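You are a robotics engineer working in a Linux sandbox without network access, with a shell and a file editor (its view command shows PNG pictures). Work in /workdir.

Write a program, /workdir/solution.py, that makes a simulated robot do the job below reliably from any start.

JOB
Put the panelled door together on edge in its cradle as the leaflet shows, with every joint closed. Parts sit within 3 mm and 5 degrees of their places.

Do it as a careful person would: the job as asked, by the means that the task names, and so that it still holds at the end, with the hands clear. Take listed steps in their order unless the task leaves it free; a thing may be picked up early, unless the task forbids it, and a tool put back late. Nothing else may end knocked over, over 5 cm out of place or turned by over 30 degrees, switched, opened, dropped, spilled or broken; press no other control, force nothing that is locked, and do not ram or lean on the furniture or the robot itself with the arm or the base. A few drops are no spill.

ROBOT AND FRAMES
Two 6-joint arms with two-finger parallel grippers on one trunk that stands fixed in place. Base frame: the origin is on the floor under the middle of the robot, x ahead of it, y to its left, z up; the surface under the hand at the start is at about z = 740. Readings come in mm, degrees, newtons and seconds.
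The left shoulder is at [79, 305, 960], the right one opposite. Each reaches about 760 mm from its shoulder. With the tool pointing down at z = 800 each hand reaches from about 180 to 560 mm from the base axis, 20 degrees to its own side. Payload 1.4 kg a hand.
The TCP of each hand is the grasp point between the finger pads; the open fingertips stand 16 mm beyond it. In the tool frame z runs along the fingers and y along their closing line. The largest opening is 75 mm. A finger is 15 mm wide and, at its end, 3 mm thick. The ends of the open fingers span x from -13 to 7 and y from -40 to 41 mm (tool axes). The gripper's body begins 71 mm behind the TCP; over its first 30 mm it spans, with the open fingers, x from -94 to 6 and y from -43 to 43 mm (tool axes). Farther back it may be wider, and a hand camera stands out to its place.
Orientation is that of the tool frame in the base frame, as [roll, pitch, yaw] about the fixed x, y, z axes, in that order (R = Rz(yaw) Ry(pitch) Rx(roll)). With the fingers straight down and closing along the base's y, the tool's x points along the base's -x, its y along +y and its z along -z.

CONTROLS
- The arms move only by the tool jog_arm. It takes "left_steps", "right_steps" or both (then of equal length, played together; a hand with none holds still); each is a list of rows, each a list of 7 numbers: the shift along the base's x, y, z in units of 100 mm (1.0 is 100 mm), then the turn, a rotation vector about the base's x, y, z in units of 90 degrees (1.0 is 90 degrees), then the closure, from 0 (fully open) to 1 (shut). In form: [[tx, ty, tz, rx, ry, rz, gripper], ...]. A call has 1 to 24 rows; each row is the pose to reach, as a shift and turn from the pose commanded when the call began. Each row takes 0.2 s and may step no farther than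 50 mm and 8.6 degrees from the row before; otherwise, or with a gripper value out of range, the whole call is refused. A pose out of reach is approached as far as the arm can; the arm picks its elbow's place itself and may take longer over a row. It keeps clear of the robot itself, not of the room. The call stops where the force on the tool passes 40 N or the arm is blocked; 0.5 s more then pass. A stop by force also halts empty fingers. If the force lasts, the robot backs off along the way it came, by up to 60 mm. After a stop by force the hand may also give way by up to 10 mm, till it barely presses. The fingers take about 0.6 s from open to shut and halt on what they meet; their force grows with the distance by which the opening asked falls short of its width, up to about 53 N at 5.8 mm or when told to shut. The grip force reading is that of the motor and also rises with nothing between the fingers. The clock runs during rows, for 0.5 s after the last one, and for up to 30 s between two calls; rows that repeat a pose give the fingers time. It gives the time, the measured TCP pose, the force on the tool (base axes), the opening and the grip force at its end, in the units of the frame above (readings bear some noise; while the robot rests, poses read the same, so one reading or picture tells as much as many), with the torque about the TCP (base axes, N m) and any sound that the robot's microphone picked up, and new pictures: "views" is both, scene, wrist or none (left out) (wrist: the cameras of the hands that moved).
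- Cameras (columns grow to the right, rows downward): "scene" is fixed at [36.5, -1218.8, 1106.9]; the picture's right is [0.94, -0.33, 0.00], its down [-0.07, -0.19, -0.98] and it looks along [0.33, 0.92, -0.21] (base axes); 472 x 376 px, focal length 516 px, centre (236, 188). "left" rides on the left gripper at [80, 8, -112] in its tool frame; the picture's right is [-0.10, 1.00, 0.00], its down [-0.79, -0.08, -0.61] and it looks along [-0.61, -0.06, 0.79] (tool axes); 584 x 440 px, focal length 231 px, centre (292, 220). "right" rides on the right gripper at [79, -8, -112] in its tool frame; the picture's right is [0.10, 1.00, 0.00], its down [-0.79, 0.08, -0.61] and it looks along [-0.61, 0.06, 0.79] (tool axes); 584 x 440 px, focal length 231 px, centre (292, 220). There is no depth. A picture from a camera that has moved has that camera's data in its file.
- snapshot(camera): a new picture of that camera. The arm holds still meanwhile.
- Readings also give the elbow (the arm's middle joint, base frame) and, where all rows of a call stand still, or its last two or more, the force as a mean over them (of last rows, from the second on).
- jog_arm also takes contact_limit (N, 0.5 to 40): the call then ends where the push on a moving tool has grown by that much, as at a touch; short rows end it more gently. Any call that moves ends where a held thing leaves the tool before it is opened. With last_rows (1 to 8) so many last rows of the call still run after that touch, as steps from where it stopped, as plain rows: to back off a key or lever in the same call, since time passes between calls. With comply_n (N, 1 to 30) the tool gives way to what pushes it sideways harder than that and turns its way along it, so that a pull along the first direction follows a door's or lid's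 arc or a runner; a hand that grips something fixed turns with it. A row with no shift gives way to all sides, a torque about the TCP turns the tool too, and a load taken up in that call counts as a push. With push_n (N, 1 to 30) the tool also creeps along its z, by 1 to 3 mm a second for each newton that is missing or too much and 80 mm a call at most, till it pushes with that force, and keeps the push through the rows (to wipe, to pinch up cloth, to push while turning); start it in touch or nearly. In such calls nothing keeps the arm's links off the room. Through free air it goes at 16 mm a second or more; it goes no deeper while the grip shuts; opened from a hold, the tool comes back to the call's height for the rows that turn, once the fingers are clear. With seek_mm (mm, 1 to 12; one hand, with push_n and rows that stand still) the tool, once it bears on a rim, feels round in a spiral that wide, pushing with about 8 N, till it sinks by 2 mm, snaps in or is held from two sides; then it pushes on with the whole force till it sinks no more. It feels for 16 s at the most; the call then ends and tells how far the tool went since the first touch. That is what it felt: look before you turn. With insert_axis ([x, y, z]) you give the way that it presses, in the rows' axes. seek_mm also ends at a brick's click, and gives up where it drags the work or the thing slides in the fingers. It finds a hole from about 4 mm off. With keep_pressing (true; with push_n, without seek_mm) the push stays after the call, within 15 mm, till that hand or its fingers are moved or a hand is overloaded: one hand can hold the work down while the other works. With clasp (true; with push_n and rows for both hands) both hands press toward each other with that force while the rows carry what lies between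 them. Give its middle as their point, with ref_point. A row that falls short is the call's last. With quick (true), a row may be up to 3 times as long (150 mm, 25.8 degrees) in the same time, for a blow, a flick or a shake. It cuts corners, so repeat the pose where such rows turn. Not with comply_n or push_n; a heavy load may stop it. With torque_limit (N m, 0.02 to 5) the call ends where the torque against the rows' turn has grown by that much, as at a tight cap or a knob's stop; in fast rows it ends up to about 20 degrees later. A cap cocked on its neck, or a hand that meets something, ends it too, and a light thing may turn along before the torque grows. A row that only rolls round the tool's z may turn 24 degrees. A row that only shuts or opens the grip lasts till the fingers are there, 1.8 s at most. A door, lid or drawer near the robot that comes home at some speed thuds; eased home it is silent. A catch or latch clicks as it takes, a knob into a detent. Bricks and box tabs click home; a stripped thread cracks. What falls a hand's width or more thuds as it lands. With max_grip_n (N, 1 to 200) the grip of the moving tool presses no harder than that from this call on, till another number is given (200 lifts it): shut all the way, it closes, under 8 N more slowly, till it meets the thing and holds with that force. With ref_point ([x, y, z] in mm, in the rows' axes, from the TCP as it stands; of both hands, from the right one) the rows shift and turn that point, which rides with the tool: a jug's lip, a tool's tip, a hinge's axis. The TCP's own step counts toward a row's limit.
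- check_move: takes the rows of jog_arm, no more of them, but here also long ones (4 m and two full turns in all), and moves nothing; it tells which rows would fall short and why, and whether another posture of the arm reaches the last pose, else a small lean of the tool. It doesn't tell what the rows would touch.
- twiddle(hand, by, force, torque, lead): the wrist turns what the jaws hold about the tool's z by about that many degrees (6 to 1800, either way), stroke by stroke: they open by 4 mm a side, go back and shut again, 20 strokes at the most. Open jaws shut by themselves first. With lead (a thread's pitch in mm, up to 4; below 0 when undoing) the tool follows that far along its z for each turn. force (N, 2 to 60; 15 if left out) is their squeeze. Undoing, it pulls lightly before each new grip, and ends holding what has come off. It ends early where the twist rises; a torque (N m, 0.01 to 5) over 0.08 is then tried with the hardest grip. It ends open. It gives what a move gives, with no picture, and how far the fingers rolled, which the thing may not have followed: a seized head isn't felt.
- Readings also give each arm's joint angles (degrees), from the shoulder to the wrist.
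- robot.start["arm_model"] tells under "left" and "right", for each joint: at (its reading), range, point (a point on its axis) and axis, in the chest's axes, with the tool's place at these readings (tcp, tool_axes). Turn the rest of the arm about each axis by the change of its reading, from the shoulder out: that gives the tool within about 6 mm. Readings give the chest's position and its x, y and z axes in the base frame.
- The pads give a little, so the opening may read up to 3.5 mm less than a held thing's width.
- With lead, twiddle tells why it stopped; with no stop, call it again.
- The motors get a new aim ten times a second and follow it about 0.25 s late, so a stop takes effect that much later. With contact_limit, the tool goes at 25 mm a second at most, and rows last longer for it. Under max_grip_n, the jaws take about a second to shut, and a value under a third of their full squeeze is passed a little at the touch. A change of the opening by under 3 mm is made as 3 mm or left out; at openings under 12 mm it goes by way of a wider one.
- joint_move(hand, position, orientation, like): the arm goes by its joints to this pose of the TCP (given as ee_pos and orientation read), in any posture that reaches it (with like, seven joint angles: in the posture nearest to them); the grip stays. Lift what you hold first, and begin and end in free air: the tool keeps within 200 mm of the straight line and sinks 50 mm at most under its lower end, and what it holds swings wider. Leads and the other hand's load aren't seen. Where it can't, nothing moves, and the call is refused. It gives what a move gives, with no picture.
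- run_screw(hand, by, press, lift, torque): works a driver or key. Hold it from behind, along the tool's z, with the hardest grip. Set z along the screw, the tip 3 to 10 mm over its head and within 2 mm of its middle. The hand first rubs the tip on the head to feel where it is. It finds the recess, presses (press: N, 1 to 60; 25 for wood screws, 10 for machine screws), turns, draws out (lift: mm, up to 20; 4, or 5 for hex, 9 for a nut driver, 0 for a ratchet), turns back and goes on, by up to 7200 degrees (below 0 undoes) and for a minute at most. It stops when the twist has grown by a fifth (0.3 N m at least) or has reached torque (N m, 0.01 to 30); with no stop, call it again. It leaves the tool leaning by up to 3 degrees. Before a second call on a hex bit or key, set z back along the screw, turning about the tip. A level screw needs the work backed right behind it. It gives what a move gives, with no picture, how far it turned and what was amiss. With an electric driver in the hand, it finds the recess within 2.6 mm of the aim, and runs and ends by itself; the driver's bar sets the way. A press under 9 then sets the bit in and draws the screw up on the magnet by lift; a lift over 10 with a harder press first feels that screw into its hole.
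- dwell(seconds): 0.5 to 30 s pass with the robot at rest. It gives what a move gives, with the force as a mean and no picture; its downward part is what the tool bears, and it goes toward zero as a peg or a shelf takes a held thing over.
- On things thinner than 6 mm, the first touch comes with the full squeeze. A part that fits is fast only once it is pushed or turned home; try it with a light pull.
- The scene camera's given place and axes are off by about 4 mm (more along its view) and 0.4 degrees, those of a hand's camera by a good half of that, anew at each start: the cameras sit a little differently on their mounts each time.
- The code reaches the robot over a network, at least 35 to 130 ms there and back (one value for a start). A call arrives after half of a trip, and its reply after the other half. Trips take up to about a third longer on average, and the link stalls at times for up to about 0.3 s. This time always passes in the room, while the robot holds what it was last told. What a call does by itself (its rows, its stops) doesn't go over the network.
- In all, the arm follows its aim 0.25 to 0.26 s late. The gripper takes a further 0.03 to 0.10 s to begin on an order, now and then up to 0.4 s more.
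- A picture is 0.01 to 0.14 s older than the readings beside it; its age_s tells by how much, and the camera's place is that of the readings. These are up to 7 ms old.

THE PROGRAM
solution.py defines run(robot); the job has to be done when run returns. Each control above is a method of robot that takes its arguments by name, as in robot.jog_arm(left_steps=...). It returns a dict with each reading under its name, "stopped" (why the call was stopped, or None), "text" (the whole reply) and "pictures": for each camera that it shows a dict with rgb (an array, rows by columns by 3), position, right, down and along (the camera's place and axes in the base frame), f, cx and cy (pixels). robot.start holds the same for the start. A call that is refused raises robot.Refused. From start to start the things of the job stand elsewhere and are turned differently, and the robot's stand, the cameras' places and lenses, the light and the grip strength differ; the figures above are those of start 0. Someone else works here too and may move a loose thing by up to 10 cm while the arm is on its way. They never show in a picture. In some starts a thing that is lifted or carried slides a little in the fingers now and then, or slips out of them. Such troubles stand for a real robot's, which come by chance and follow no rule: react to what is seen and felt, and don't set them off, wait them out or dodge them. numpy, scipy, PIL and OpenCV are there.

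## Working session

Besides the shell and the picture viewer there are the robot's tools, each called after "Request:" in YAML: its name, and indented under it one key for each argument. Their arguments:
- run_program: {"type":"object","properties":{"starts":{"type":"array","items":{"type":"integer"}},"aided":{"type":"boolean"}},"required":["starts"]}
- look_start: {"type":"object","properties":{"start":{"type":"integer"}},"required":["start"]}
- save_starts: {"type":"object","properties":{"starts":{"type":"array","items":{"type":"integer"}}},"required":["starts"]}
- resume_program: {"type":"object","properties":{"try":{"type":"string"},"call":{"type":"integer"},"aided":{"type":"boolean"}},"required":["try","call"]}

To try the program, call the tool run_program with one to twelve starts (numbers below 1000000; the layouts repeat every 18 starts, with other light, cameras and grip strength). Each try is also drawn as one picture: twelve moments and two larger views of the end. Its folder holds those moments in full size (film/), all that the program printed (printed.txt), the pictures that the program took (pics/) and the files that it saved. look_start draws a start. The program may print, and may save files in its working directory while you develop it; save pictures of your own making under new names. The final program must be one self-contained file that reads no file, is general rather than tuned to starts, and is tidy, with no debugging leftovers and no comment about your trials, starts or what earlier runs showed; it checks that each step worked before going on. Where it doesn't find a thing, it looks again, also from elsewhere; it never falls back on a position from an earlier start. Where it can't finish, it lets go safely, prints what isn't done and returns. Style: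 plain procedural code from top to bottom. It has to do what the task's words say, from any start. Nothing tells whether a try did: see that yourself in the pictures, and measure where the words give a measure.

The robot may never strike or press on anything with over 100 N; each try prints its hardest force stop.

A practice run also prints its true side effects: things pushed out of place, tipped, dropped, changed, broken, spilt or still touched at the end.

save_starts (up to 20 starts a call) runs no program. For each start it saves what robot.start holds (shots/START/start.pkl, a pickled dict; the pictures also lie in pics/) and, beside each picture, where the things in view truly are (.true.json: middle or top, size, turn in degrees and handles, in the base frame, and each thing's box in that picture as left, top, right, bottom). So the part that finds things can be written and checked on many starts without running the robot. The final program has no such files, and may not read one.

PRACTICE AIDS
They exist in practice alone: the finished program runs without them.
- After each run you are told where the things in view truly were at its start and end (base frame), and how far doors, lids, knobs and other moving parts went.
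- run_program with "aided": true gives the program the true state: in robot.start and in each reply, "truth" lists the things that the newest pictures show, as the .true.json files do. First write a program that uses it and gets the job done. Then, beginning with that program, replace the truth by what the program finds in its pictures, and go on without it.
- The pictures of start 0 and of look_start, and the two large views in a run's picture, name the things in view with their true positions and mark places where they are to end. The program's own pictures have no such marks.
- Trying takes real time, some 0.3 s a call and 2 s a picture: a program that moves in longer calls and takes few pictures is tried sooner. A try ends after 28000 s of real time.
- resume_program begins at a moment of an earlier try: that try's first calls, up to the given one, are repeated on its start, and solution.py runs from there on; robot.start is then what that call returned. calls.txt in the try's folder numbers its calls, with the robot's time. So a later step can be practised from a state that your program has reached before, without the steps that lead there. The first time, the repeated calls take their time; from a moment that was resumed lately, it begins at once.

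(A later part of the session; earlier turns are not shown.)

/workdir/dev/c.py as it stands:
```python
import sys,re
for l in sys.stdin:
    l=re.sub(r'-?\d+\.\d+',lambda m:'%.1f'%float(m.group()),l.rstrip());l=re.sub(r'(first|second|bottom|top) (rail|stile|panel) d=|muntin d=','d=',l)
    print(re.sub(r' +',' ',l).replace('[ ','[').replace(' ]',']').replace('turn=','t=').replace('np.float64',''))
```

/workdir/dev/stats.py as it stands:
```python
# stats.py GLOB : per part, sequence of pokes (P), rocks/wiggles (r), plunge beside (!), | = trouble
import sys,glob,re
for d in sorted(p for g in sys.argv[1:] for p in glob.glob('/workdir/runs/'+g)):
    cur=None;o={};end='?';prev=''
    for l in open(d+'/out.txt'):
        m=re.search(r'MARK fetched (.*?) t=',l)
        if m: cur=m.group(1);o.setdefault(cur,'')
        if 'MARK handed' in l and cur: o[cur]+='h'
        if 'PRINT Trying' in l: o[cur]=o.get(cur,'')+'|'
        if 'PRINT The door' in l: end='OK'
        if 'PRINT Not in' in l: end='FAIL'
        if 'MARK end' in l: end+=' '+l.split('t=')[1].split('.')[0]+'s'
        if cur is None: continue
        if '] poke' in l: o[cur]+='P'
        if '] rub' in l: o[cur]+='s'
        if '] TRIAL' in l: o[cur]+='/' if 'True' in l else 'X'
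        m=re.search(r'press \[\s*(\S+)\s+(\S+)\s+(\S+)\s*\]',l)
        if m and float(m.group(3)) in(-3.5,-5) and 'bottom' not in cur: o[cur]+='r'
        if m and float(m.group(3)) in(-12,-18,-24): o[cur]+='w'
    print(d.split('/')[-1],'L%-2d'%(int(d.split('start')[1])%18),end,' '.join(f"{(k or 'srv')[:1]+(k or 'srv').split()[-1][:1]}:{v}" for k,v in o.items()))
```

```bash
cd /workdir; cat src/g_work.py
```

```text
# ---------------------------------------------------------------- taking parts

def reach_for(S, name, hand, G, opening):
    """Brings open fingers to the pose G on a part. Tells whether the part was still in its place."""
    planned = where(S, name)
    set_fingers(S, hand, opening)
    travel(S, hand, solve(S, hand, backed(planned @ G, 45)))
    for distance in (22, 0):
        view = look(S, hand)
        if name in STICKS + STILES and not S.things[name].hand and name not in S.missing:
            along = EY if name in STILES else EZ
            refit(S, view, name, pose(None, np.outer((-18, -9, 9, 18), along)), np.r_[0.1 + 3 * along, 0.1, 0.1, 0.1])
        if name in S.in_holder and name in view["lost"]:
            S.missing = S.missing | S.in_holder | {"holder"}
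        if name in S.missing or np.linalg.norm((where(S, name) - planned)[:3, 3]) > 14:
            return False
        settle(S, hand, backed(where(S, name) @ G, distance), 1.5)
    return True


def close_on(S, name, hand, G):
    """Shuts a hand on a part. Tells whether the part now lies between its pads."""
    width = GRIP_WIDTH[KINDS[name]]
    S.failures.append((name, hand, where(S, name) @ G))
    if not reach_for(S, name, hand, G, width + 18):
        return False
    set_fingers(S, hand, 0)
    if name in RAILS and abs(S.arms[hand].width - GRIP_WIDTH["muntin"] + 0.6) < 1.2 and not S.things[name].hand and "muntin" not in S.done:
        swap(S, name, "muntin")
        S.unsure = S.unsure | {name}
    if name in S.unsure or not width - (7.5 if name in PANELS else 5.5) < S.arms[hand].width < width + 2.5:
        set_fingers(S, hand, width + 18)
        glide(S, hand, backed(hand_pose(S, hand), 45))
        return False
    S.failures.pop()
    T = hand_pose(S, hand)
    off = inv(T) @ where(S, name) @ G
    off = twist(np.r_[off[:3, 3], turn_of(off)] * (1, 0, 1, 0, 1, 0))
    define(S, name, T @ off @ inv(G), (2.5, 0.4, 2.5, 1, 1.5, 0.7), hand_state(S, hand)[1], hand, T)
    S.arms[hand].holds, S.in_holder = name, S.in_holder - {name}
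    return True


def turn_round(S, name):
    """Turns a part that can't be taken as it lies, by pinching it askew. A panel turns its holder along."""
    things = S.in_holder | {"holder"} if name in S.in_holder else {name}
    so_far, opening = S.holder_turn * (name in PANELS), GRIP_WIDTH[KINDS[name]] + 30
    before, options = where(S, min(things, key=len)), []
    G, dislike = all_grasps(KINDS[name])
    for angle in np.array([-24, -16, -8, 8, 16, 24]) - so_far:
        trial, cost = fork(S), abs(angle + so_far) / 8
        for thing in things:
            define(trial, thing, turned(where(S, thing), angle * EZ, where(S, name)[:3, 3]), 0.1)
        if name not in PANELS and gap(part_balls(name, where(trial, name)), pose(None, 5 * EZ), obstacles(S, skip=name)) < 3:
            continue
        for part in sorted(things - {"holder"}):
            plan = plan_part(trial, part)
            cost += plan.cost if plan else np.inf if part == name else 30
            define(trial, part, seat(S, part), 0.1)
        poses = where(S, name) @ G
        poses[:, :3, :3] = rot(angle * EZ) @ poses[:, :3, :3]
        for hand in HANDS if np.isfinite(cost) and 4 < abs(angle) < 30 else ():
            take_cost, has_room = takings(S, name, hand, poses, opening)
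            take_cost += np.linalg.norm((poses - where(S, name))[:, :2, 3], axis=1) / 20
            options += [(cost + take_cost[k], hand, poses[k], angle) for k, in cheapest(take_cost + dislike, has_room, 1)]
    if not options:
        raise Trouble(f"no hand can bring the {name} to its place")
    _, hand, T, angle = min(options, key=lambda option: option[0])
    park(S, OTHER[hand])
    if reach_for(S, name, hand, inv(where(S, name)) @ T, opening):
        for less in (8, 14, 20, 26, 32, 38, 75, 12):
            set_fingers(S, hand, opening - less)
        for thing in things:
            define(S, thing, turned(where(S, thing), angle * EZ, T[:3, 3]), (5, 5, 0.2, 0.2, 0.2, 4))
        S.missing, S.holder_turn = S.missing | things, S.holder_turn + angle * (name in PANELS)
        glide(S, hand, backed(hand_pose(S, hand), 45))
        find_missing(S)
        if name in PANELS:
            S.holder_turn += turn_of(where(S, "holder") @ inv(before))[2] - angle


def free_panel(S, name, hand):
    """Draws a panel out of its slot, or leaves it there again if the holder comes along. Tells whether it is out."""
    low, holder = hand_pose(S, hand), where(S, "holder")
    leant = turned(low, -1.5 * np.sign(SLOTS[name][0, 3]) * holder[:3, 1], apply(where(S, name), foot_of(name)))
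    move(S, hand, postures(S, hand, [shifted(leant, up * EZ) for up in (0, 0, 8, 16, 26, 36)]))
    settle(S, hand, shifted(leant, 34 * EZ), 4)
    loosen(S, "holder", (2, 2, 0, 0, 0, 1.5))
    with suppress(NoWay):
        view = go_look(S, [OTHER[hand]], corners(S, "holder"), 180, 480)
        refit(S, view, "holder", pose(None, np.outer((12, 22, 32), EZ)), (3, 3, 3, 2, 3, 2))
    park(S, OTHER[hand])
    if where(S, "holder")[2, 3] < TABLE + 8:
        return True
    define(S, "holder", holder, (5, 5, 0.2, 0.2, 0.2, 4))
    slide(S, name, low @ inv(grip_of(S, name)), -3 * EZ, 8)
    slotted = hand_pose(S, hand)[2, 3] < low[2, 3] + 8
    if slotted:
        let_go(S, name)
        S.in_holder = S.in_holder | {name}
    else:
        settle(S, hand, shifted(low, 45 * EZ), 4)
    S.missing = S.missing | S.in_holder | {"holder"}
    return not slotted


def fetch(S, name):
    """Picks a part up, unless a hand has it already. Gives the plan for it."""
    for _ in range(6):
        if not any(arm.holds for arm in S.arms.values()):
            sort_sticks(S)
        plan, in_holder = plan_part(S, name), name in S.in_holder
        if S.things[name].hand:
            if plan is None:
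                raise Trouble(f"no hand can bring the {name} to its place")
            return plan
        if plan is None:
            turn_round(S, name)
            continue
        park(S, OTHER[plan.hand])
        if in_holder:
            loosen(S, "holder", (1.5, 1.5, 0, 0, 0, 0.7))
        if not close_on(S, name, plan.hand, plan.grasp):
            continue
        if not in_holder:
            glide(S, plan.hand, shifted(hand_pose(S, plan.hand), 34 * EZ))
        if not in_holder or free_panel(S, name, plan.hand):
            look(S, plan.hand)
            return plan
    raise Trouble(f"I can't get hold of the {name}")


def hand_over(S, name, plan):
    giver, taker = plan.hand, plan.then.hand
    S.failures.append((name, giver, plan.place @ grip_of(S, name)))
    travel(S, giver, solve(S, giver, plan.place @ grip_of(S, name)))
    S.failures.pop()
    if name in PANELS:
        loosen(S, name, (2, 0.1, 2, 0.3, 2, 0.3), hand_pose(S, giver))
        with suppress(NoWay):
            go_look(S, [taker], corners(S, name), 190, 330, np.outer(BOTH, where(S, name)[:3, 0]))
    if not close_on(S, name, taker, plan.then.grasp):
        raise Trouble(f"the {taker} hand didn't get the {name}")
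    S.arms[giver].holds = None
    set_fingers(S, giver, GRIP_WIDTH[KINDS[name]] + 18)
    glide(S, giver, backed(hand_pose(S, giver), 55))
    look(S, giver)
    park(S, giver)


# ---------------------------------------------------------------- mating parts

UNDER = {"first panel": ("first rail", "muntin"), "second panel": ("muntin", "second rail"), "top stile": RAILS}
PLAY_OF_FRAME = 10.0
TILT = 2.5


def offset(S, name, point):
    """How far a point of a part is from its place, in the door's axes."""
    return where(S, "cradle")[:3, :3].T @ (apply(where(S, name), point) - apply(seat(S, name), point))


def raised(S, name, up, aside=(0, 0)):
    return shifted(seat(S, name), where(S, "cradle")[:3, :3] @ (*aside, up))


def leaning(goal, pivot, shift, lean):
    """A part's pose, turned about its pivot and shifted from its goal, both in the goal's axes."""
    return goal @ pose(rot(lean), np.add(pivot, shift)) @ pose(None, -np.asarray(pivot, float))


def place(S, name, T, within=1.0, point=(0, 0, 0)):
    """Brings a held part through free air to a pose."""
    grip = grip_of(S, name)
    settle(S, S.things[name].hand, T @ grip, within, apply(inv(grip), point))


def press(S, name, poses, force, point):
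    """Leads a held part through poses while it pushes with a force at one of its points."""
    hand, grip = S.things[name].hand, grip_of(S, name)
    Q = postures(S, hand, [T @ grip for T in poses])
    torque = np.degrees(np.asarray(force, float) @ jacobian(hand, S.arms[hand].q, apply(where(S, name), point))[:3]) / 1000
    aims = lead(S, hand, Q)
    for share in (1, 0.8, 0.6, 0.4, 0):
        if send(S, hand, aims + share * torque / STIFFNESS) != UNREACHED:
            return
    raise NoWay(f"the {hand} hand {UNREACHED}")


def slide(S, name, T, force=(0, 0, 0), steps=4, point=(0, 0, 0)):
    press(S, name, [between(where(S, name), T, min(k / steps, 1)) for k in range(1, steps + 3)], force, point)


def bring(S, name, plan):
    """Carries a part to over its seat, and sets the other hand to watch. Gives the hands whose cameras see it."""
    hand, kind = plan.hand, KINDS[name]
    grip, half = grip_of(S, name), MODELS[kind]["high"][0, 1]
    above = leaning(seat(S, name), foot_of(name), (0, 0, DEPTH[kind] + 26), (0, -LEAN.get(kind, 0), 0))
    travel(S, hand, solve(S, hand, above @ grip))
    loosen(S, name, (2, 0.1, 2, 0.3, 2, 0.3), hand_pose(S, hand))
    look(S, hand)
    points = apply(raised(S, name, DEPTH[kind]), foot_of(name) + np.array(
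        [(x, y, z) for x in (-11, 11) for y in (-half, 0, half) for z in (-8, 2, 25)]))
    across = np.cross(EZ, points.mean(0) - camera_state(S, {"hand": hand})[0][:3, 3])
    faces = 0.9 * np.outer(BOTH, across / np.linalg.norm(across)) + 0.44 * EZ
    lowest = raised(S, name, plan.height) @ grip
    later = [body for T in (lowest, withdrawn(kind, lowest)) for body in arm_bodies(S, hand, solve(S, hand, T))]
    try:
        go_look(S, [OTHER[hand]], points, 130 + half / 3, 330, faces, later)
    except NoWay:
        return [hand]
    return [hand, OTHER[hand]]


def sway(S, amount):
    """Takes the parts that are in the door to be at their seats, but leaning by about so many degrees."""
    carrier, pitch = "cradle", 0.05
    for name in [name for name in SEATS if name in S.done]:
        T = seat(S, name)
        define(S, name, T, (0.3, 0.4, 0.25, pitch, 0.15 + amount, 0.1), thing_state(S, carrier)[1], frame=T @ pose(None, foot_of(name)))
        carrier, pitch = name if name in STILES else carrier, 0.1 + amount / 2


def watch(S, eyes, amount=0.6):
    sway(S, amount)
    for hand in eyes:
        look(S, hand)


def cradle_stile(S, name, eyes):
    """Leads the stile into the cradle, which has no chamfer: one edge first, against an end and a side, then upright."""
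    corner = np.array([-10, 140, -18])

    def at(roll, pitch, x, y, z):
        return leaning(seat(S, name), corner, (x - 0.5, 0.5 - y, z), (-pitch, -roll, 0))

    for up in (29, 25):
        place(S, name, at(16, 3, 4.5, 8, up), 1.5, corner)
        watch(S, eyes)
    down = (0, 0, 0.5, 0.5, -1), (0, 0, -6), 6
    for T, force, steps in (((16, 3, 4, 8, 15), (0, 0, -1), 3), ((16, 3, 3, 3, 15.5), (0, 7, -0.5), 4),
                            ((16, -0.5, 2, -2, 15.5), (0, 5, -2), 4), ((16, 0, -2, -1, 15.5), (-2, 3, -2), 3),
                            ((0, 0, -1, -1, 11), (-2, 2, -2), 8), down):
        slide(S, name, at(*T), force, steps, corner * EZ)
    watch(S, eyes)
    if np.diff(ends(S, name)[:, 2])[0] > 10:
        for T, force, steps in (((0, 3, 0.5, -1, 7), (0, 7, -1), 4), ((0, 2, 0.5, -1, 5), (0, 4, -5), 3), down):
            slide(S, name, at(*T), force, steps, corner * EZ)
        watch(S, eyes)
    return ends(S, name)[:, 2].max() < DEPTH[name] - 5


def wiggle(S, name, T, push, sway=2.5):
    """Pushes a part down toward a pose while the push circles, so that it slips off edges."""
    angles = np.arange(12) * np.pi / 3
    forces = np.c_[sway * np.cos(angles), sway * np.sin(angles), np.full(12, -push)]
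    press(S, name, [T] * 14, [*forces, -push * EZ, -push * EZ], foot_of(name))


def ends(S, name):
    """How far the two ends of a part's lower edge are from their places."""
    half = min(MODELS[KINDS[name]]["high"][0, 1], 122) * (name not in STICKS)
    return np.array([offset(S, name, foot_of(name) + s * half * EY) for s in BOTH])


def mouths(S, name):
    """How far the two ends of a part's lower edge are from the openings under them, which sway with the frame."""
    return ends(S, name) - (np.array([offset(S, stick, 75 * EZ) * (1, 1, 0) for stick in UNDER[name]]) if name in UNDER else 0)


def poke(S, name, bias, swing):
    """Lifts a part and sets it down on its mates. Each joint takes a run-up, so that it lags alike each time."""
    hand, grip, depth = S.things[name].hand, grip_of(S, name), DEPTH[KINDS[name]]
    top = depth + (28 if name in PANELS else 11)
    rise = np.linspace(0, top - ends(S, name)[:, 2].min(), 4)[1:]
    heights = [top, top, *np.arange(top, depth + 4, -4), *(depth + np.array([3, 1, -1, -3, -4, -4, -4]))]
    poses = [shifted(where(S, name), up * EZ) for up in rise]
    poses += [leaning(seat(S, name), foot_of(name), bias[:3] + up * EZ, bias[3:]) for up in heights]
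    Q = postures(S, hand, [T @ grip for T in poses])
    Q[3:5] += swing
    send(S, hand, lead(S, hand, Q))


def rub(S, name, point, far, home, sideways, push):
    """Leads a part that bears on its mates out to a pose and home again, pushing down at a point and aside on the way out."""
    out, back = np.r_[np.linspace(0, 1, 9)[1:], 1, 1], np.r_[np.linspace(1, 0, 6)[1:], 0, 0]
    poses = [between(where(S, name), far, s) for s in out] + [between(home, far, s) for s in back]
    aside = np.r_[out, np.maximum(2 * back - 1, 0)][:, None] * (seat(S, name)[:3, :3] @ sideways)
    press(S, name, poses, aside - push * EZ, point)


def coax_stick(S, name, attempt):
    """Rubs a tenon toward its mortise. Beside it, the tenon rides in the groove, which ends at a rail's mortise."""
    off = seat(S, name)[:3, :3].T @ (apply(where(S, name), foot_of(name)) - apply(seat(S, name), foot_of(name)))
    if attempt > 1 or abs(off[0]) > 3 or abs(off[1]) > 7:
        return False
    way = (-off * (1, 1, 0)) / np.linalg.norm(off[:2])
    if abs(off[0]) < 1.2:
        way = EY * (1 if name in RAILS and off[1] < 1.5 else -np.sign(off[1]) * (-1) ** (attempt * (abs(off[1]) < 1)))
    far, home = (leaning(seat(S, name), foot_of(name), shift + (off[2] - 1) * EZ, (0, 0, 0)) for shift in (1.5 * way, 0))
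    rub(S, name, foot_of(name), far, home, (3.5 + 1.5 * attempt) * way, 3)
    wiggle(S, name, raised(S, name, DEPTH["rail"] - 4), 7)
    return True


def coax_panel(S, name, attempt):
    """Rubs a panel toward the groove under its lower corner, or turns it about that corner toward the other groove.

    The frame sways along, and slips under the panel at the end of its play."""
    off, side = mouths(S, name), leading_side(S, name)
    first, last = off[::side]
    if np.abs(off[:, 0]).max() > 6.5 or np.abs(off[:, 1]).max() > 5 or first[2] > DEPTH["panel"] + 3:
        return False
    caught = first[2] < DEPTH["panel"] - 2 and abs(first[0]) < 2.5
    corner, (miss, _, height) = foot_of(name) + (-50 if caught else 50) * side * EY, last if caught else first
    way, beyond = -np.sign(miss), abs(miss) + 1.5 + attempt / 2
    far, home = (leaning(seat(S, name), corner, (out * (PLAY_OF_FRAME + beyond), 0, height - 1),
                         (-side * TILT, 2 * out, side * out * caught * np.degrees(beyond / 100))) for out in (way, 0))
    rub(S, name, corner, far, home, (1.5 + attempt / 2) * way * EX, 2.5)
    return True


def coax_stile(S, name, attempt):
    """Leads the top stile round on the frame, which sways along and slips under it at the ends of its play."""
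    off, depth = mouths(S, name), DEPTH[name]
    if np.abs(off[:, :2]).max() > 3 and off[:, 2].min() > depth - 1.5:
        return False
    angles = np.arange(1, 19) * np.pi / 9
    swings = np.r_[np.c_[np.sin(angles), np.cos(angles)], np.zeros((3, 2))]
    poses = [leaning(raised(S, name, depth - 3), foot_of(name), (PLAY_OF_FRAME * x, 3 * y, 0), (0, 2 * x, 0)) for x, y in swings]
    press(S, name, poses, np.c_[(1.5 + attempt) * swings, np.full(len(swings), -5)], foot_of(name))
    return True


def leading_side(S, name):
    """The end of a part that is nearer to the hand."""
    return 1 if backed(grip_of(S, name), 20)[1, 3] > 0 else -1


def entered(S, name):
    off = mouths(S, name)
    return off[:, 2].max() < DEPTH[KINDS[name]] - 3 and np.abs(off[:, :2]).max() < (5 if name in STICKS else 7)


def enter(S, name, eyes):
    """Sets a part onto its mates, and corrects the aim by where it lands. Tells whether it has gone in."""
    hand, depth, foot = S.things[name].hand, DEPTH[KINDS[name]], foot_of(name)
    coax = coax_stick if name in STICKS else coax_panel if name in PANELS else coax_stile
    swing = np.where(jacobian(hand, S.arms[hand].q, apply(where(S, name), foot))[2] > -0.01, 0.7, -0.7)
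    aim = np.array([0, 0.6 * (name in RAILS), 0, -TILT * leading_side(S, name) * (name in PANELS), 0, 0])
    bias, lags = aim, []
    for k in range(7):
        poke(S, name, bias, swing)
        watch(S, eyes, 0.2)
        landing = inv(seat(S, name)) @ where(S, name)
        lags.append(np.r_[mouths(S, name).mean(0) @ SEATS[name][:3, :3] * (1, 1, 0), turn_of(landing)] - bias)
        bias = aim - np.clip(np.median(lags[1:][-3:] or lags, 0), -8, 8)
        for attempt in range(5):
            if entered(S, name):
                return True
            if attempt == 4 or ends(S, name)[:, 2].max() < depth - 6 or not coax(S, name, attempt):
                break
            watch(S, eyes)
    return False


def let_go(S, name):
    """Eases the push on a part, opens the fingers and draws the hand away."""
    hand, kind = S.things[name].hand, KINDS[name]
    arm = S.arms[hand]
    send(S, hand, [arm.q + arm.sag] * 2)
    T, rows = thing_state(S, name)
    define(S, name, T, 0.3, rows)
    arm.holds = None
    set_fingers(S, hand, GRIP_WIDTH[kind] + 14)
    send(S, hand, lead(S, hand, postures(S, hand, line(hand_pose(S, hand), withdrawn(kind, hand_pose(S, hand)), 6))))


def lower(S, name, plan, eyes):
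    """Leads a part that has entered down to where the hand lets it go. Tells whether it has got there."""
    if name in PANELS:
        for up in np.linspace(DEPTH["panel"], plan.height, 5)[1:]:
            slide(S, name, raised(S, name, up), (0, 0, -0.5), 6)
            watch(S, eyes)
        return np.all(np.abs(ends(S, name)) < (5.5, 5.5, plan.height + 8))
    slide(S, name, raised(S, name, -1), (0, 0, -4), 4)
    for push in (12, 18, 24):
        wiggle(S, name, raised(S, name, -1), push)
        slide(S, name, raised(S, name, 0), (0, 0, -2), 1)
        watch(S, eyes)
        if np.all(np.abs(ends(S, name)) < (3, 3, 1.5)):
            return True
    return False


def draw_out(S, name, eyes):
    """Lifts a part straight out of its seat."""
    for pull in (0, 3, 6):
        off, top = ends(S, name), DEPTH[KINDS[name]] + 10
        if off[:, 2].min() < top - 7:
            slide(S, name, raised(S, name, top, off.mean(0)[:2]), pull * EZ, int((top - off[:, 2].min()) / 8) + 2)
            watch(S, eyes[:pull])


def put_in(S, name, plan):
    T, rows = thing_state(S, name)
    define(S, name, T @ plan.flip, 0, rows, plan.hand)
    S.failures.append((name, plan.hand, seat(S, name) @ grip_of(S, name)))
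    eyes = bring(S, name, plan)
    mate = cradle_stile if name == "bottom stile" else enter
    for _ in range(3):
        if mate(S, name, eyes) and lower(S, name, plan, eyes):
            break
        draw_out(S, name, eyes)
    else:
        raise Trouble(f"the {name} doesn't go in")
    S.failures.pop()
    let_go(S, name)
    S.done.append(name)
    sway(S, 0)


def face_colours(S, view, name):
    """The colours that a view shows of the nearer face of a part in the door."""
    C, (depth, half, _) = camera_state(S, view)[0], MODELS[KINDS[name]]["high"][0]
    T = inv(C) @ seat(S, name)
    face = np.meshgrid(depth * np.sign(inv(T)[0, 3]), np.linspace(-0.7, 0.7, 7) * half, np.arange(-63, 64, 7))
    X = apply(T, np.stack(face, -1).reshape(-1, 3))
    colours, seen = sample(view, view["rgb"], X)
    return colours[seen & (cast(scene_from(S, view, C), X / X[:, 2:])[0] > X[:, 2] - 6)] + 1


def fills_bay(S, view, name):
    """Whether a panel's bay shows dark walnut beside the muntin's light wood."""
    walnut, ash = face_colours(S, view, name), face_colours(S, view, "muntin")
    if min(len(walnut), len(ash)) < 20:
        return False
    red, green, _ = (walnut / np.median(ash, 0)).T
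    return np.mean((green < 0.75) & (red > 1.08 * green)) > 0.8


def check_door(S):
    """Looks at the door, and takes the parts that aren't in their seats off the list of what is done."""
    doubts = set(S.done)
    for _ in range(4):
        sway(S, 0.1)
        newest = S.done[-1]
        loosen(S, newest, 1.5 * np.eye(6)[2])
        view = go_look(S, HANDS, np.vstack([corners(S, name) for name in S.done]), 190, 340, np.array([(-0.8, 0, 0.6), (0.8, 0, 0.6)]))
        for name in [name for name in S.done if name not in PANELS and (name == newest or name in view["lost"])]:
            refit(S, view, name, pose(None, np.arange(0, 25, 6)[:, None] * EZ), (1, 1, 2, 1.5, 1.5, 0.5))
        doubts = {name for name in doubts if not (fills_bay(S, view, name) if name in PANELS else
                                                  name in view["seen"] and ends(S, name)[:, 2].max() < 2)}
        if not doubts:
            return
    for name in doubts:
        S.done.remove(name)
        if name in view["lost"] or name in PANELS:
            lose(S, name)


# ---------------------------------------------------------------- the job

def back_off(S):
    """After some trouble: eases both arms, frees them from the work and takes the empty hands aside."""
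    for hand, arm in sorted(S.arms.items(), key=lambda item: item[1].holds is not None):
        with suppress(Trouble):
            send(S, hand, [arm.q + arm.sag] * 2)
        with suppress(Trouble):
            if arm.holds is None:
                set_fingers(S, hand, min(max(arm.width + 14, 45), 75))
            elif np.linalg.norm(offset(S, arm.holds, foot_of(arm.holds))[:2]) < 30:
                draw_out(S, arm.holds, [hand])
        with suppress(Trouble):
            move(S, hand, np.array(way_out(S, hand, arm.q)))
        with suppress(Trouble):
            look(S, hand)
            if arm.holds is None:
                park(S, hand)


def lay_down(S, hand):
    """Lays what a hand holds on a free spot of the table."""
    name, rng = S.arms[hand].holds, np.random.default_rng(0)
    balls, boxes = carried_balls(S, hand), obstacles(S, hand)
    R = Rot.from_euler("ZYZ", rng.uniform((-180, 90, -180), (180, 180, 180), (3000, 3)), degrees=True).as_matrix()
    T = pose(R, rng.uniform((250, -550, 0), (650, 550, 0), (len(R), 3)))
    T[:, 2, 3] = TABLE + 3 - (apply(T, balls[:, :3])[..., 2] - balls[:, 3]).min(1)
    T = T[np.argsort((T @ inv(grip_of(S, name)))[:, 2, 3])]
    for low in T[leeway(solve(S, hand, T)) > 8]:
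        Q = solve(S, hand, shifted(low, np.array([[0], [30], [60]]) * EZ))
        if leeway(Q).min() > 5 and np.all(clearance(S, hand, Q, balls, boxes) > (1, 25, 35)):
            travel(S, hand, Q[-1])
            glide(S, hand, low)
            let_go(S, name)
            return


def run(robot):
    S = new_state(robot)
    setbacks = 0
    while setbacks < 8 and len(S.done) < len(SEATS):
        count = len(S.done)
        try:
            name = next(name for name in (*(arm.holds for arm in S.arms.values()), *SEATS) if name and name not in S.done)
            plan = fetch(S, name)
            while plan.then:
                hand_over(S, name, plan)
                plan = plan.then
            put_in(S, name, plan)
            check_door(S)
            park_both(S)
        except (Trouble, robot.Refused) as trouble:
            print(f"Trying again: {trouble}.")
            back_off(S)
        setbacks += max(count + 1 - len(S.done), 0)
    for hand, arm in S.arms.items():
        with suppress(Trouble):
            if arm.holds:
                lay_down(S, hand)
            park(S, hand)
    left = [name for name in SEATS if name not in S.done]
    print("Not in place: " + ", ".join(left) + "." if left else "The door is together.")
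```

```bash
cd /workdir; python3 dev/stats.py '036*'; cat dev/ent.sh; cat dev/hook.py; cat dev/ex16.py 2>/dev/null | head -50
```

```text
036_start54 L0  ? 1866s bs:ww fr:Ps/PPs/PsPsPssPss/w sr:hPs/PPsPssPs/Pss/w mm:Ps/Pss/Ps/w fp:PsPsssPsPsssPsPsPsXP/PsPsPsPsPssPsPsXPsPsss/ sp:PsPsPss/PsPsP/PsPssPsPsPsPs/PsPsP/ ts:Prrr/PPrPrrPrPrrPrrrPrXPrrrPrrrrPPPrPrrrPXPPPrrrrPrrrrPPPrrrrX|PrrrrPrrrPPPrrrPrPrXPrPrrPrPrrrr
036_start56 L2  OK 1485s bs:w fr:Pss/Ps/Pss/w sr:hPs/PsPPPPsPss/Ps/w mm:hPss/PssPs/Pss/w fp:Psss/PssPsssPssssPssssPssssPssssPssssXPssPs/PssssPPs/ sp:PsPsPssPs/Pss/PsPss/Pss/ ts:PPPrr/Pr/wwwPr/wwwPr/www|||||||hPr/w
036_start57 L3  FAIL 1960s bs:w fr:PPs/PsPPPPPssPsXPsPsPsPsPsPsPsXPsPsPsPsPsPsPsXPsPsPsPsPsPsPsX|PsP/wwwPP/wwwP/www|PsPsPsPsPsPsPsXP/wwwP/www|P/wwwP/wwwP/www|P/wwwP/wwwPsPsPsP/www|PsPPPsPPsPsXPPsPPsPsP/wwwPPsPsPsPsPsPsX|PsPsPsPsPPsPsXPsPsPsPsPsPsPsXPsPsPsPsPsPsPsX|PsPPPsP/wwwPsPsPsPsPsPsPsXPs/www|
036_start58 L4  OK 989s bs:w fr:hP/PssP/Ps/w sr:hPs/Ps/Ps/w mm:P/P/Ps/w fp:hhPsPs/Ps/Pss/Ps/ sp:PPPPPssPss/P/PsPss/P/ ts:PPPr/Pr/w
036_start59 L5  OK 1259s bs:w fr:hPs/P/Ps/w sr:Ps/P/PsPsPs/w mm:PPs/PssPsPssPss/Ps/w fp:hPsss/PPPsPss/PPs/PPPss/ sp:Pss/PPs/PPs/PsssPs/ ts:PrrrrPrrrrPrrrrPrr/PrrrrPPrPrrrrPrrr/wwwPr/w
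036_start60 L6  FAIL 846s bs:|www|www||www||||
036_start61 L7  OK 1879s bs:w fr:hPs/Ps/Ps/w sr:hPss/Ps/Pss/w mm:PPsPs/PsPPPs/Pss/w| fp:hPPsPsssPsPsPsPsXPssPPsPsPssssPssPsssXPssPssssPssPssPssPssPsssXPPPssPPssPsPsssXPsssPsPPssssPsPssPsXPsPsPssssPsPsPsPssX|hhPsss/ sp:hPsss/Pss/Pss/Pss/ ts:PPPr/PPrPrrrrPrrrr/w
036_start64 L10 OK 1220s bs:w fr:hPs/Ps/PssPs/w sr:hPs/Ps/Ps/w mm:P/PPs/Ps/w fp:P/P/PsPss/PPPssPP/ sp:PsPsPsPsss/PPsPssPssPssssPssssPsssXPsPsPssPsPssPssPssssXPss/ ts:Pr/Prr/ww
036_start65 L11 OK 1483s bs:||w fr:Ps/Ps/Ps/w sr:hPs/PsPss/PPPsPPssPsPsXPPPPssPs/w mm:Ps/Ps/Ps/w fp:PsPP/PsPsPssPssPssPsPsXPs/PPPsPssss/ sp:PsPssss/Psss/PsPsPsPsPsPsP/PsP/ ts:Pr/PPrPr/w
036_start68 L14 FAIL 1293s bs:w fr:Pss/Ps/PPsPPPsPsPsXPPPsPPsPsPsXPPsPsPsPsPsPsX|PsPsPsPsPsPsPsXPsP/ww||||||
036_start80 L8  OK 1183s bs:w fr:hPs/P/Ps/w sr:hPs/Ps/Ps/w mm:Ps/PPs/Pss/w fp:hhPPPPss/Pss/Pss/PsPsssPs/ sp:PPsPss/PsPPss/PPsPPPPsPXPPsPPPPPXPs/ ts:PPPr/PPrrrr/w
036_start85 L13 FAIL 1083s bs:w fr:Ps/Ps/PssPssPs/w sr:hPss/Ps/PsPPPPPPXPssPsPsPsPssPsPsXPsPsPsPsPsPsPsX|PsPsP/wwwPsP/wwwPsPsP/www|PsP/wwwPPsP/wwwP/www|PsPsPsP/wwwPPPPPPPXPPPPPPPX|||||
#!/bin/bash
# ent.sh RUN PART : pokes and watches of a part
awk -v p="MARK fetched $2" 'index($0,p){f=1} f&&/MARK checked/{exit} f' /workdir/runs/$1/out.txt | grep -E 'poke|watch|press|rub|TRIAL|PRINT|STOP|REFIT|handed|plan' | python3 /workdir/dev/c.py | sed -E 's/ w=[0-9.]+//; s/(poke \[[^]]*\]).*/\1/; s/(press \[[^]]*\]).*/\1/' | awk '/poke|press|rub/{printf "%s ", $0; next} {sub(/^\[[0-9]+\] watch/,""); print}' | cut -c1-200


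import pickle as _pickle, copy as _copy, traceback as _tb
np.set_printoptions(precision=2,suppress=True,linewidth=200)
_LOG=[];_G=SimpleNamespace(out=None,calls=0,checks=0,t=0,cpu0=0,S=None)
def P(*a):
    if _G.out is None: _G.out=open('out.txt','w')
    _print(f'[{_G.calls}]',*a,file=_G.out,flush=True)
def _dump(S):
    d={k:v for k,v in vars(S).items() if k!='robot'}
    return _pickle.dumps(d)
class _Spy:
    def __init__(s,r): s.r=r;s.start=r.start;s.Refused=r.Refused
    def __getattr__(s,n):
        f=getattr(s.r,n)
        if n=='check_move':
            def c(**k):
                r=f(**k);_G.checks+=1
                if 'short' in r['text']: P('CHECK',r['text'][:150])
                return r
            return c
        def g(**k):
            st=_dump(_G.S) if _G.S is not None else None
            r=f(**k);_G.calls+=1;_G.t=r.get('t',_G.t)
            if st is not None and not r.get('pictures'): st=_pickle.dumps({a:b for a,b in _pickle.loads(st).items() if a!='P'})
            if len(_LOG)>0: _pickle.dump(_LOG.pop(),_G.log)
            if n!='snapshot': _G.last=r
            _LOG.append(dict(n=_G.calls,name=n,args=k,reply=r,S=st))
            if r.get('stopped'): P('STOPPED',r['stopped'])
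            return r
        return g
def _mark(S,tag):
    P('MARK',tag,f't={_G.t} cpu={_time.process_time()-_G.cpu0:.0f} real={_time.monotonic()-_G.t0:.0f} checks={_G.checks}')
    open(f'state_{_G.calls}.pkl','wb').write(_dump(S))
_run0=run;_new0=new_state
def new_state(robot):
    if _STATE is not None: _G.calls=_STATE[0];_G.S=SimpleNamespace(robot=robot,**_pickle.loads(_STATE[1]))
    else: _G.S=_new0(robot)
    return _G.S
def run(robot):
    _watchdog(2000);_G.log=open('log.pkl','wb');_G.cpu0=_time.process_time();_G.t0=_time.monotonic();_G.verbose=0
    try: _run0(_Spy(robot))
    except BaseException as e:
        P(_tb.format_exc());print('EXC',repr(e)[:200])
    _mark(_G.S,'end')
    _pickle.dump(_LOG.pop(),_G.log);_G.log.close()
    _sig.alarm(0)
_look0=look
def look(S,hand):
    v=_look0(S,hand)
    P('look',hand,' '.join(f"{n[:3]}{n[-3:]}:{a}/{b:.2f}" for n,(a,b) in v['seen'].items()),'LOST '+','.join(v['lost']) if v['lost'] else '')
    _LOG[-1]['after']=_dump(S)
    return v
_refit0=refit
def refit(S,view,name,*a):
    T=where(S,name);b=view['seen'].get(name);_refit0(S,view,name,*a)
    if view['seen'].get(name) is not b: P('REFIT',name,'%.2f>%.2f'%(b[1] if b else 0,view['seen'][name][1]),(inv(T)@where(S,name))[:3,3].round(1),turn_of(inv(T)@where(S,name)).round(1))
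_move0=move
def move(S,hand,Q):
    _move0(S,hand,Q);a=S.arms[hand]
    if getattr(_G,'verbose',1): P('move',hand,len(Q),'err',Q[-1]-a.q,'sag',a.sag)
def rel(S,name,point=(0,0,0)):
    T=inv(seat(S,name))@where(S,name)
    return "d=%.1f %.1f %.1f t=%.1f %.1f %.1f"%(*(apply(T,point)-point),*turn_of(T))
def force(S,h):
    r=_G.last
    return "F=%.0f %.0f %.0f w=%.1f"%(*(r.get(h+"_mean force") or r[h+"_force"]),r[h+"_width"])
def desc(o,goal=pose()):
    if not o: return '----NONE----'
    c=o.cost;hs=o.hand[0]
    while o.then: o=o.then;hs+=o.hand[0]
    g=inv(o.flip)@o.grasp;T=goal@g;z=T[:3,2]
    return f"{hs} c{c:.1f} p{g[1,3]:.0f},{g[2,3]:.0f} dir{np.degrees(np.arctan2(z[1],z[0])):.0f}/{np.degrees(np.arccos(-z[2])):.0f}{'u' if T[2,0]>.01 else ''} h{o.height:.0f}"
def _wrap(n,after):
    f=globals()[n]
    def g(S,*a,**k):
        r=f(S,*a,**k);after(S,r,*a,**k);return r
    globals()[n]=g
def _held(S): return ' | '.join(rel(S,a.holds,foot_of(a.holds))+' '+force(S,h) for h,a in S.arms.items() if a.holds)
_wrap('place',lambda S,r,*a,**k:P('place',_held(S)))
_wrap('press',lambda S,r,n,ps,F,p,**k:P('press',np.array(F,float).reshape(-1,3)[-1],_held(S)))
_wrap('rub',lambda S,r,n,p,far,home,F,push:P('rub',F,p[1]))
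_wrap('poke',lambda S,r,n,b,*a:P('poke',b.round(1),_held(S)))
def _tips(S):
    if not any(a.holds in PANELS+('top stile',) for a in S.arms.values()): return ''
    n=next(a.holds for a in S.arms.values() if a.holds)
    return 'm '+' | '.join('%.1f,%.1f,%.1f'%tuple(m) for m in mouths(S,n)[::leading_side(S,n)])+' tips '+' '.join('%.1f,%.1f'%tuple(offset(S,n,(0,0,75))[:2]) for n in ('first rail','muntin','second rail'))
_wrap('watch',lambda S,r,*a,**k:P('   watch',_held(S),_tips(S)))
_wrap('plan_part',lambda S,r,n,*a,**k:P('plan',n,desc(r,seat(S,n))))
_wrap('close_on',lambda S,r,n,h,*a,**k:P('hold',n,h,r,force(S,h)))
_wrap('turn_round',lambda S,r,n:P('MARK turn',n,S.holder_turn))
_wrap('free_panel',lambda S,r,n,h:P('MARK freed',r,where(S,'holder')[:3,3],(inv(where(S,'holder'))@where(S,n))[:3,3]))
_wrap('sort_sticks',lambda S,r,*a:_mark(S,'sorted'))
_wrap('fetch',lambda S,r,n:_mark(S,'fetched '+n))
_wrap('hand_over',lambda S,r,n,*a:_mark(S,'handed'))
_wrap('check_door',lambda S,r:_mark(S,'checked %d '%len(S.done)+' '.join('%.1f/%.1f'%tuple(ends(S,n)[:,2]) for n in S.done[-1:])))
_print=print
def print(*a,**k): _print(*a,**k);P('MARK PRINT',*a)
_back0=back_off
def back_off(S):
    P('TRACE',' < '.join(f'{f.name}:{f.lineno}' for f in _tb.extract_tb(_sys.exc_info()[2])[::-1] if f.name!='g'));_back0(S)


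_enter0=enter
def enter(S,name,eyes):
    reps=_G.__dict__.setdefault('reps',{})
    while reps.get(name,0)<(2 if name in STICKS else 3 if name in PANELS else 1):
        reps[name]=reps.get(name,0)+1
        ok=_enter0(S,name,eyes);P('TRIAL',name,ok)
        draw_out(S,name,eyes)
        h=S.things[name].hand
        d=np.random.default_rng(_G.calls).uniform(-8,8,2)
        glide(S,h,raised(S,name,DEPTH[KINDS[name]]+36,d)@grip_of(S,name))
        glide(S,h,raised(S,name,DEPTH[KINDS[name]]+26)@grip_of(S,name))
        watch(S,eyes)
    ok=_enter0(S,name,eyes);P('TRIAL',name,ok)
    return ok
```

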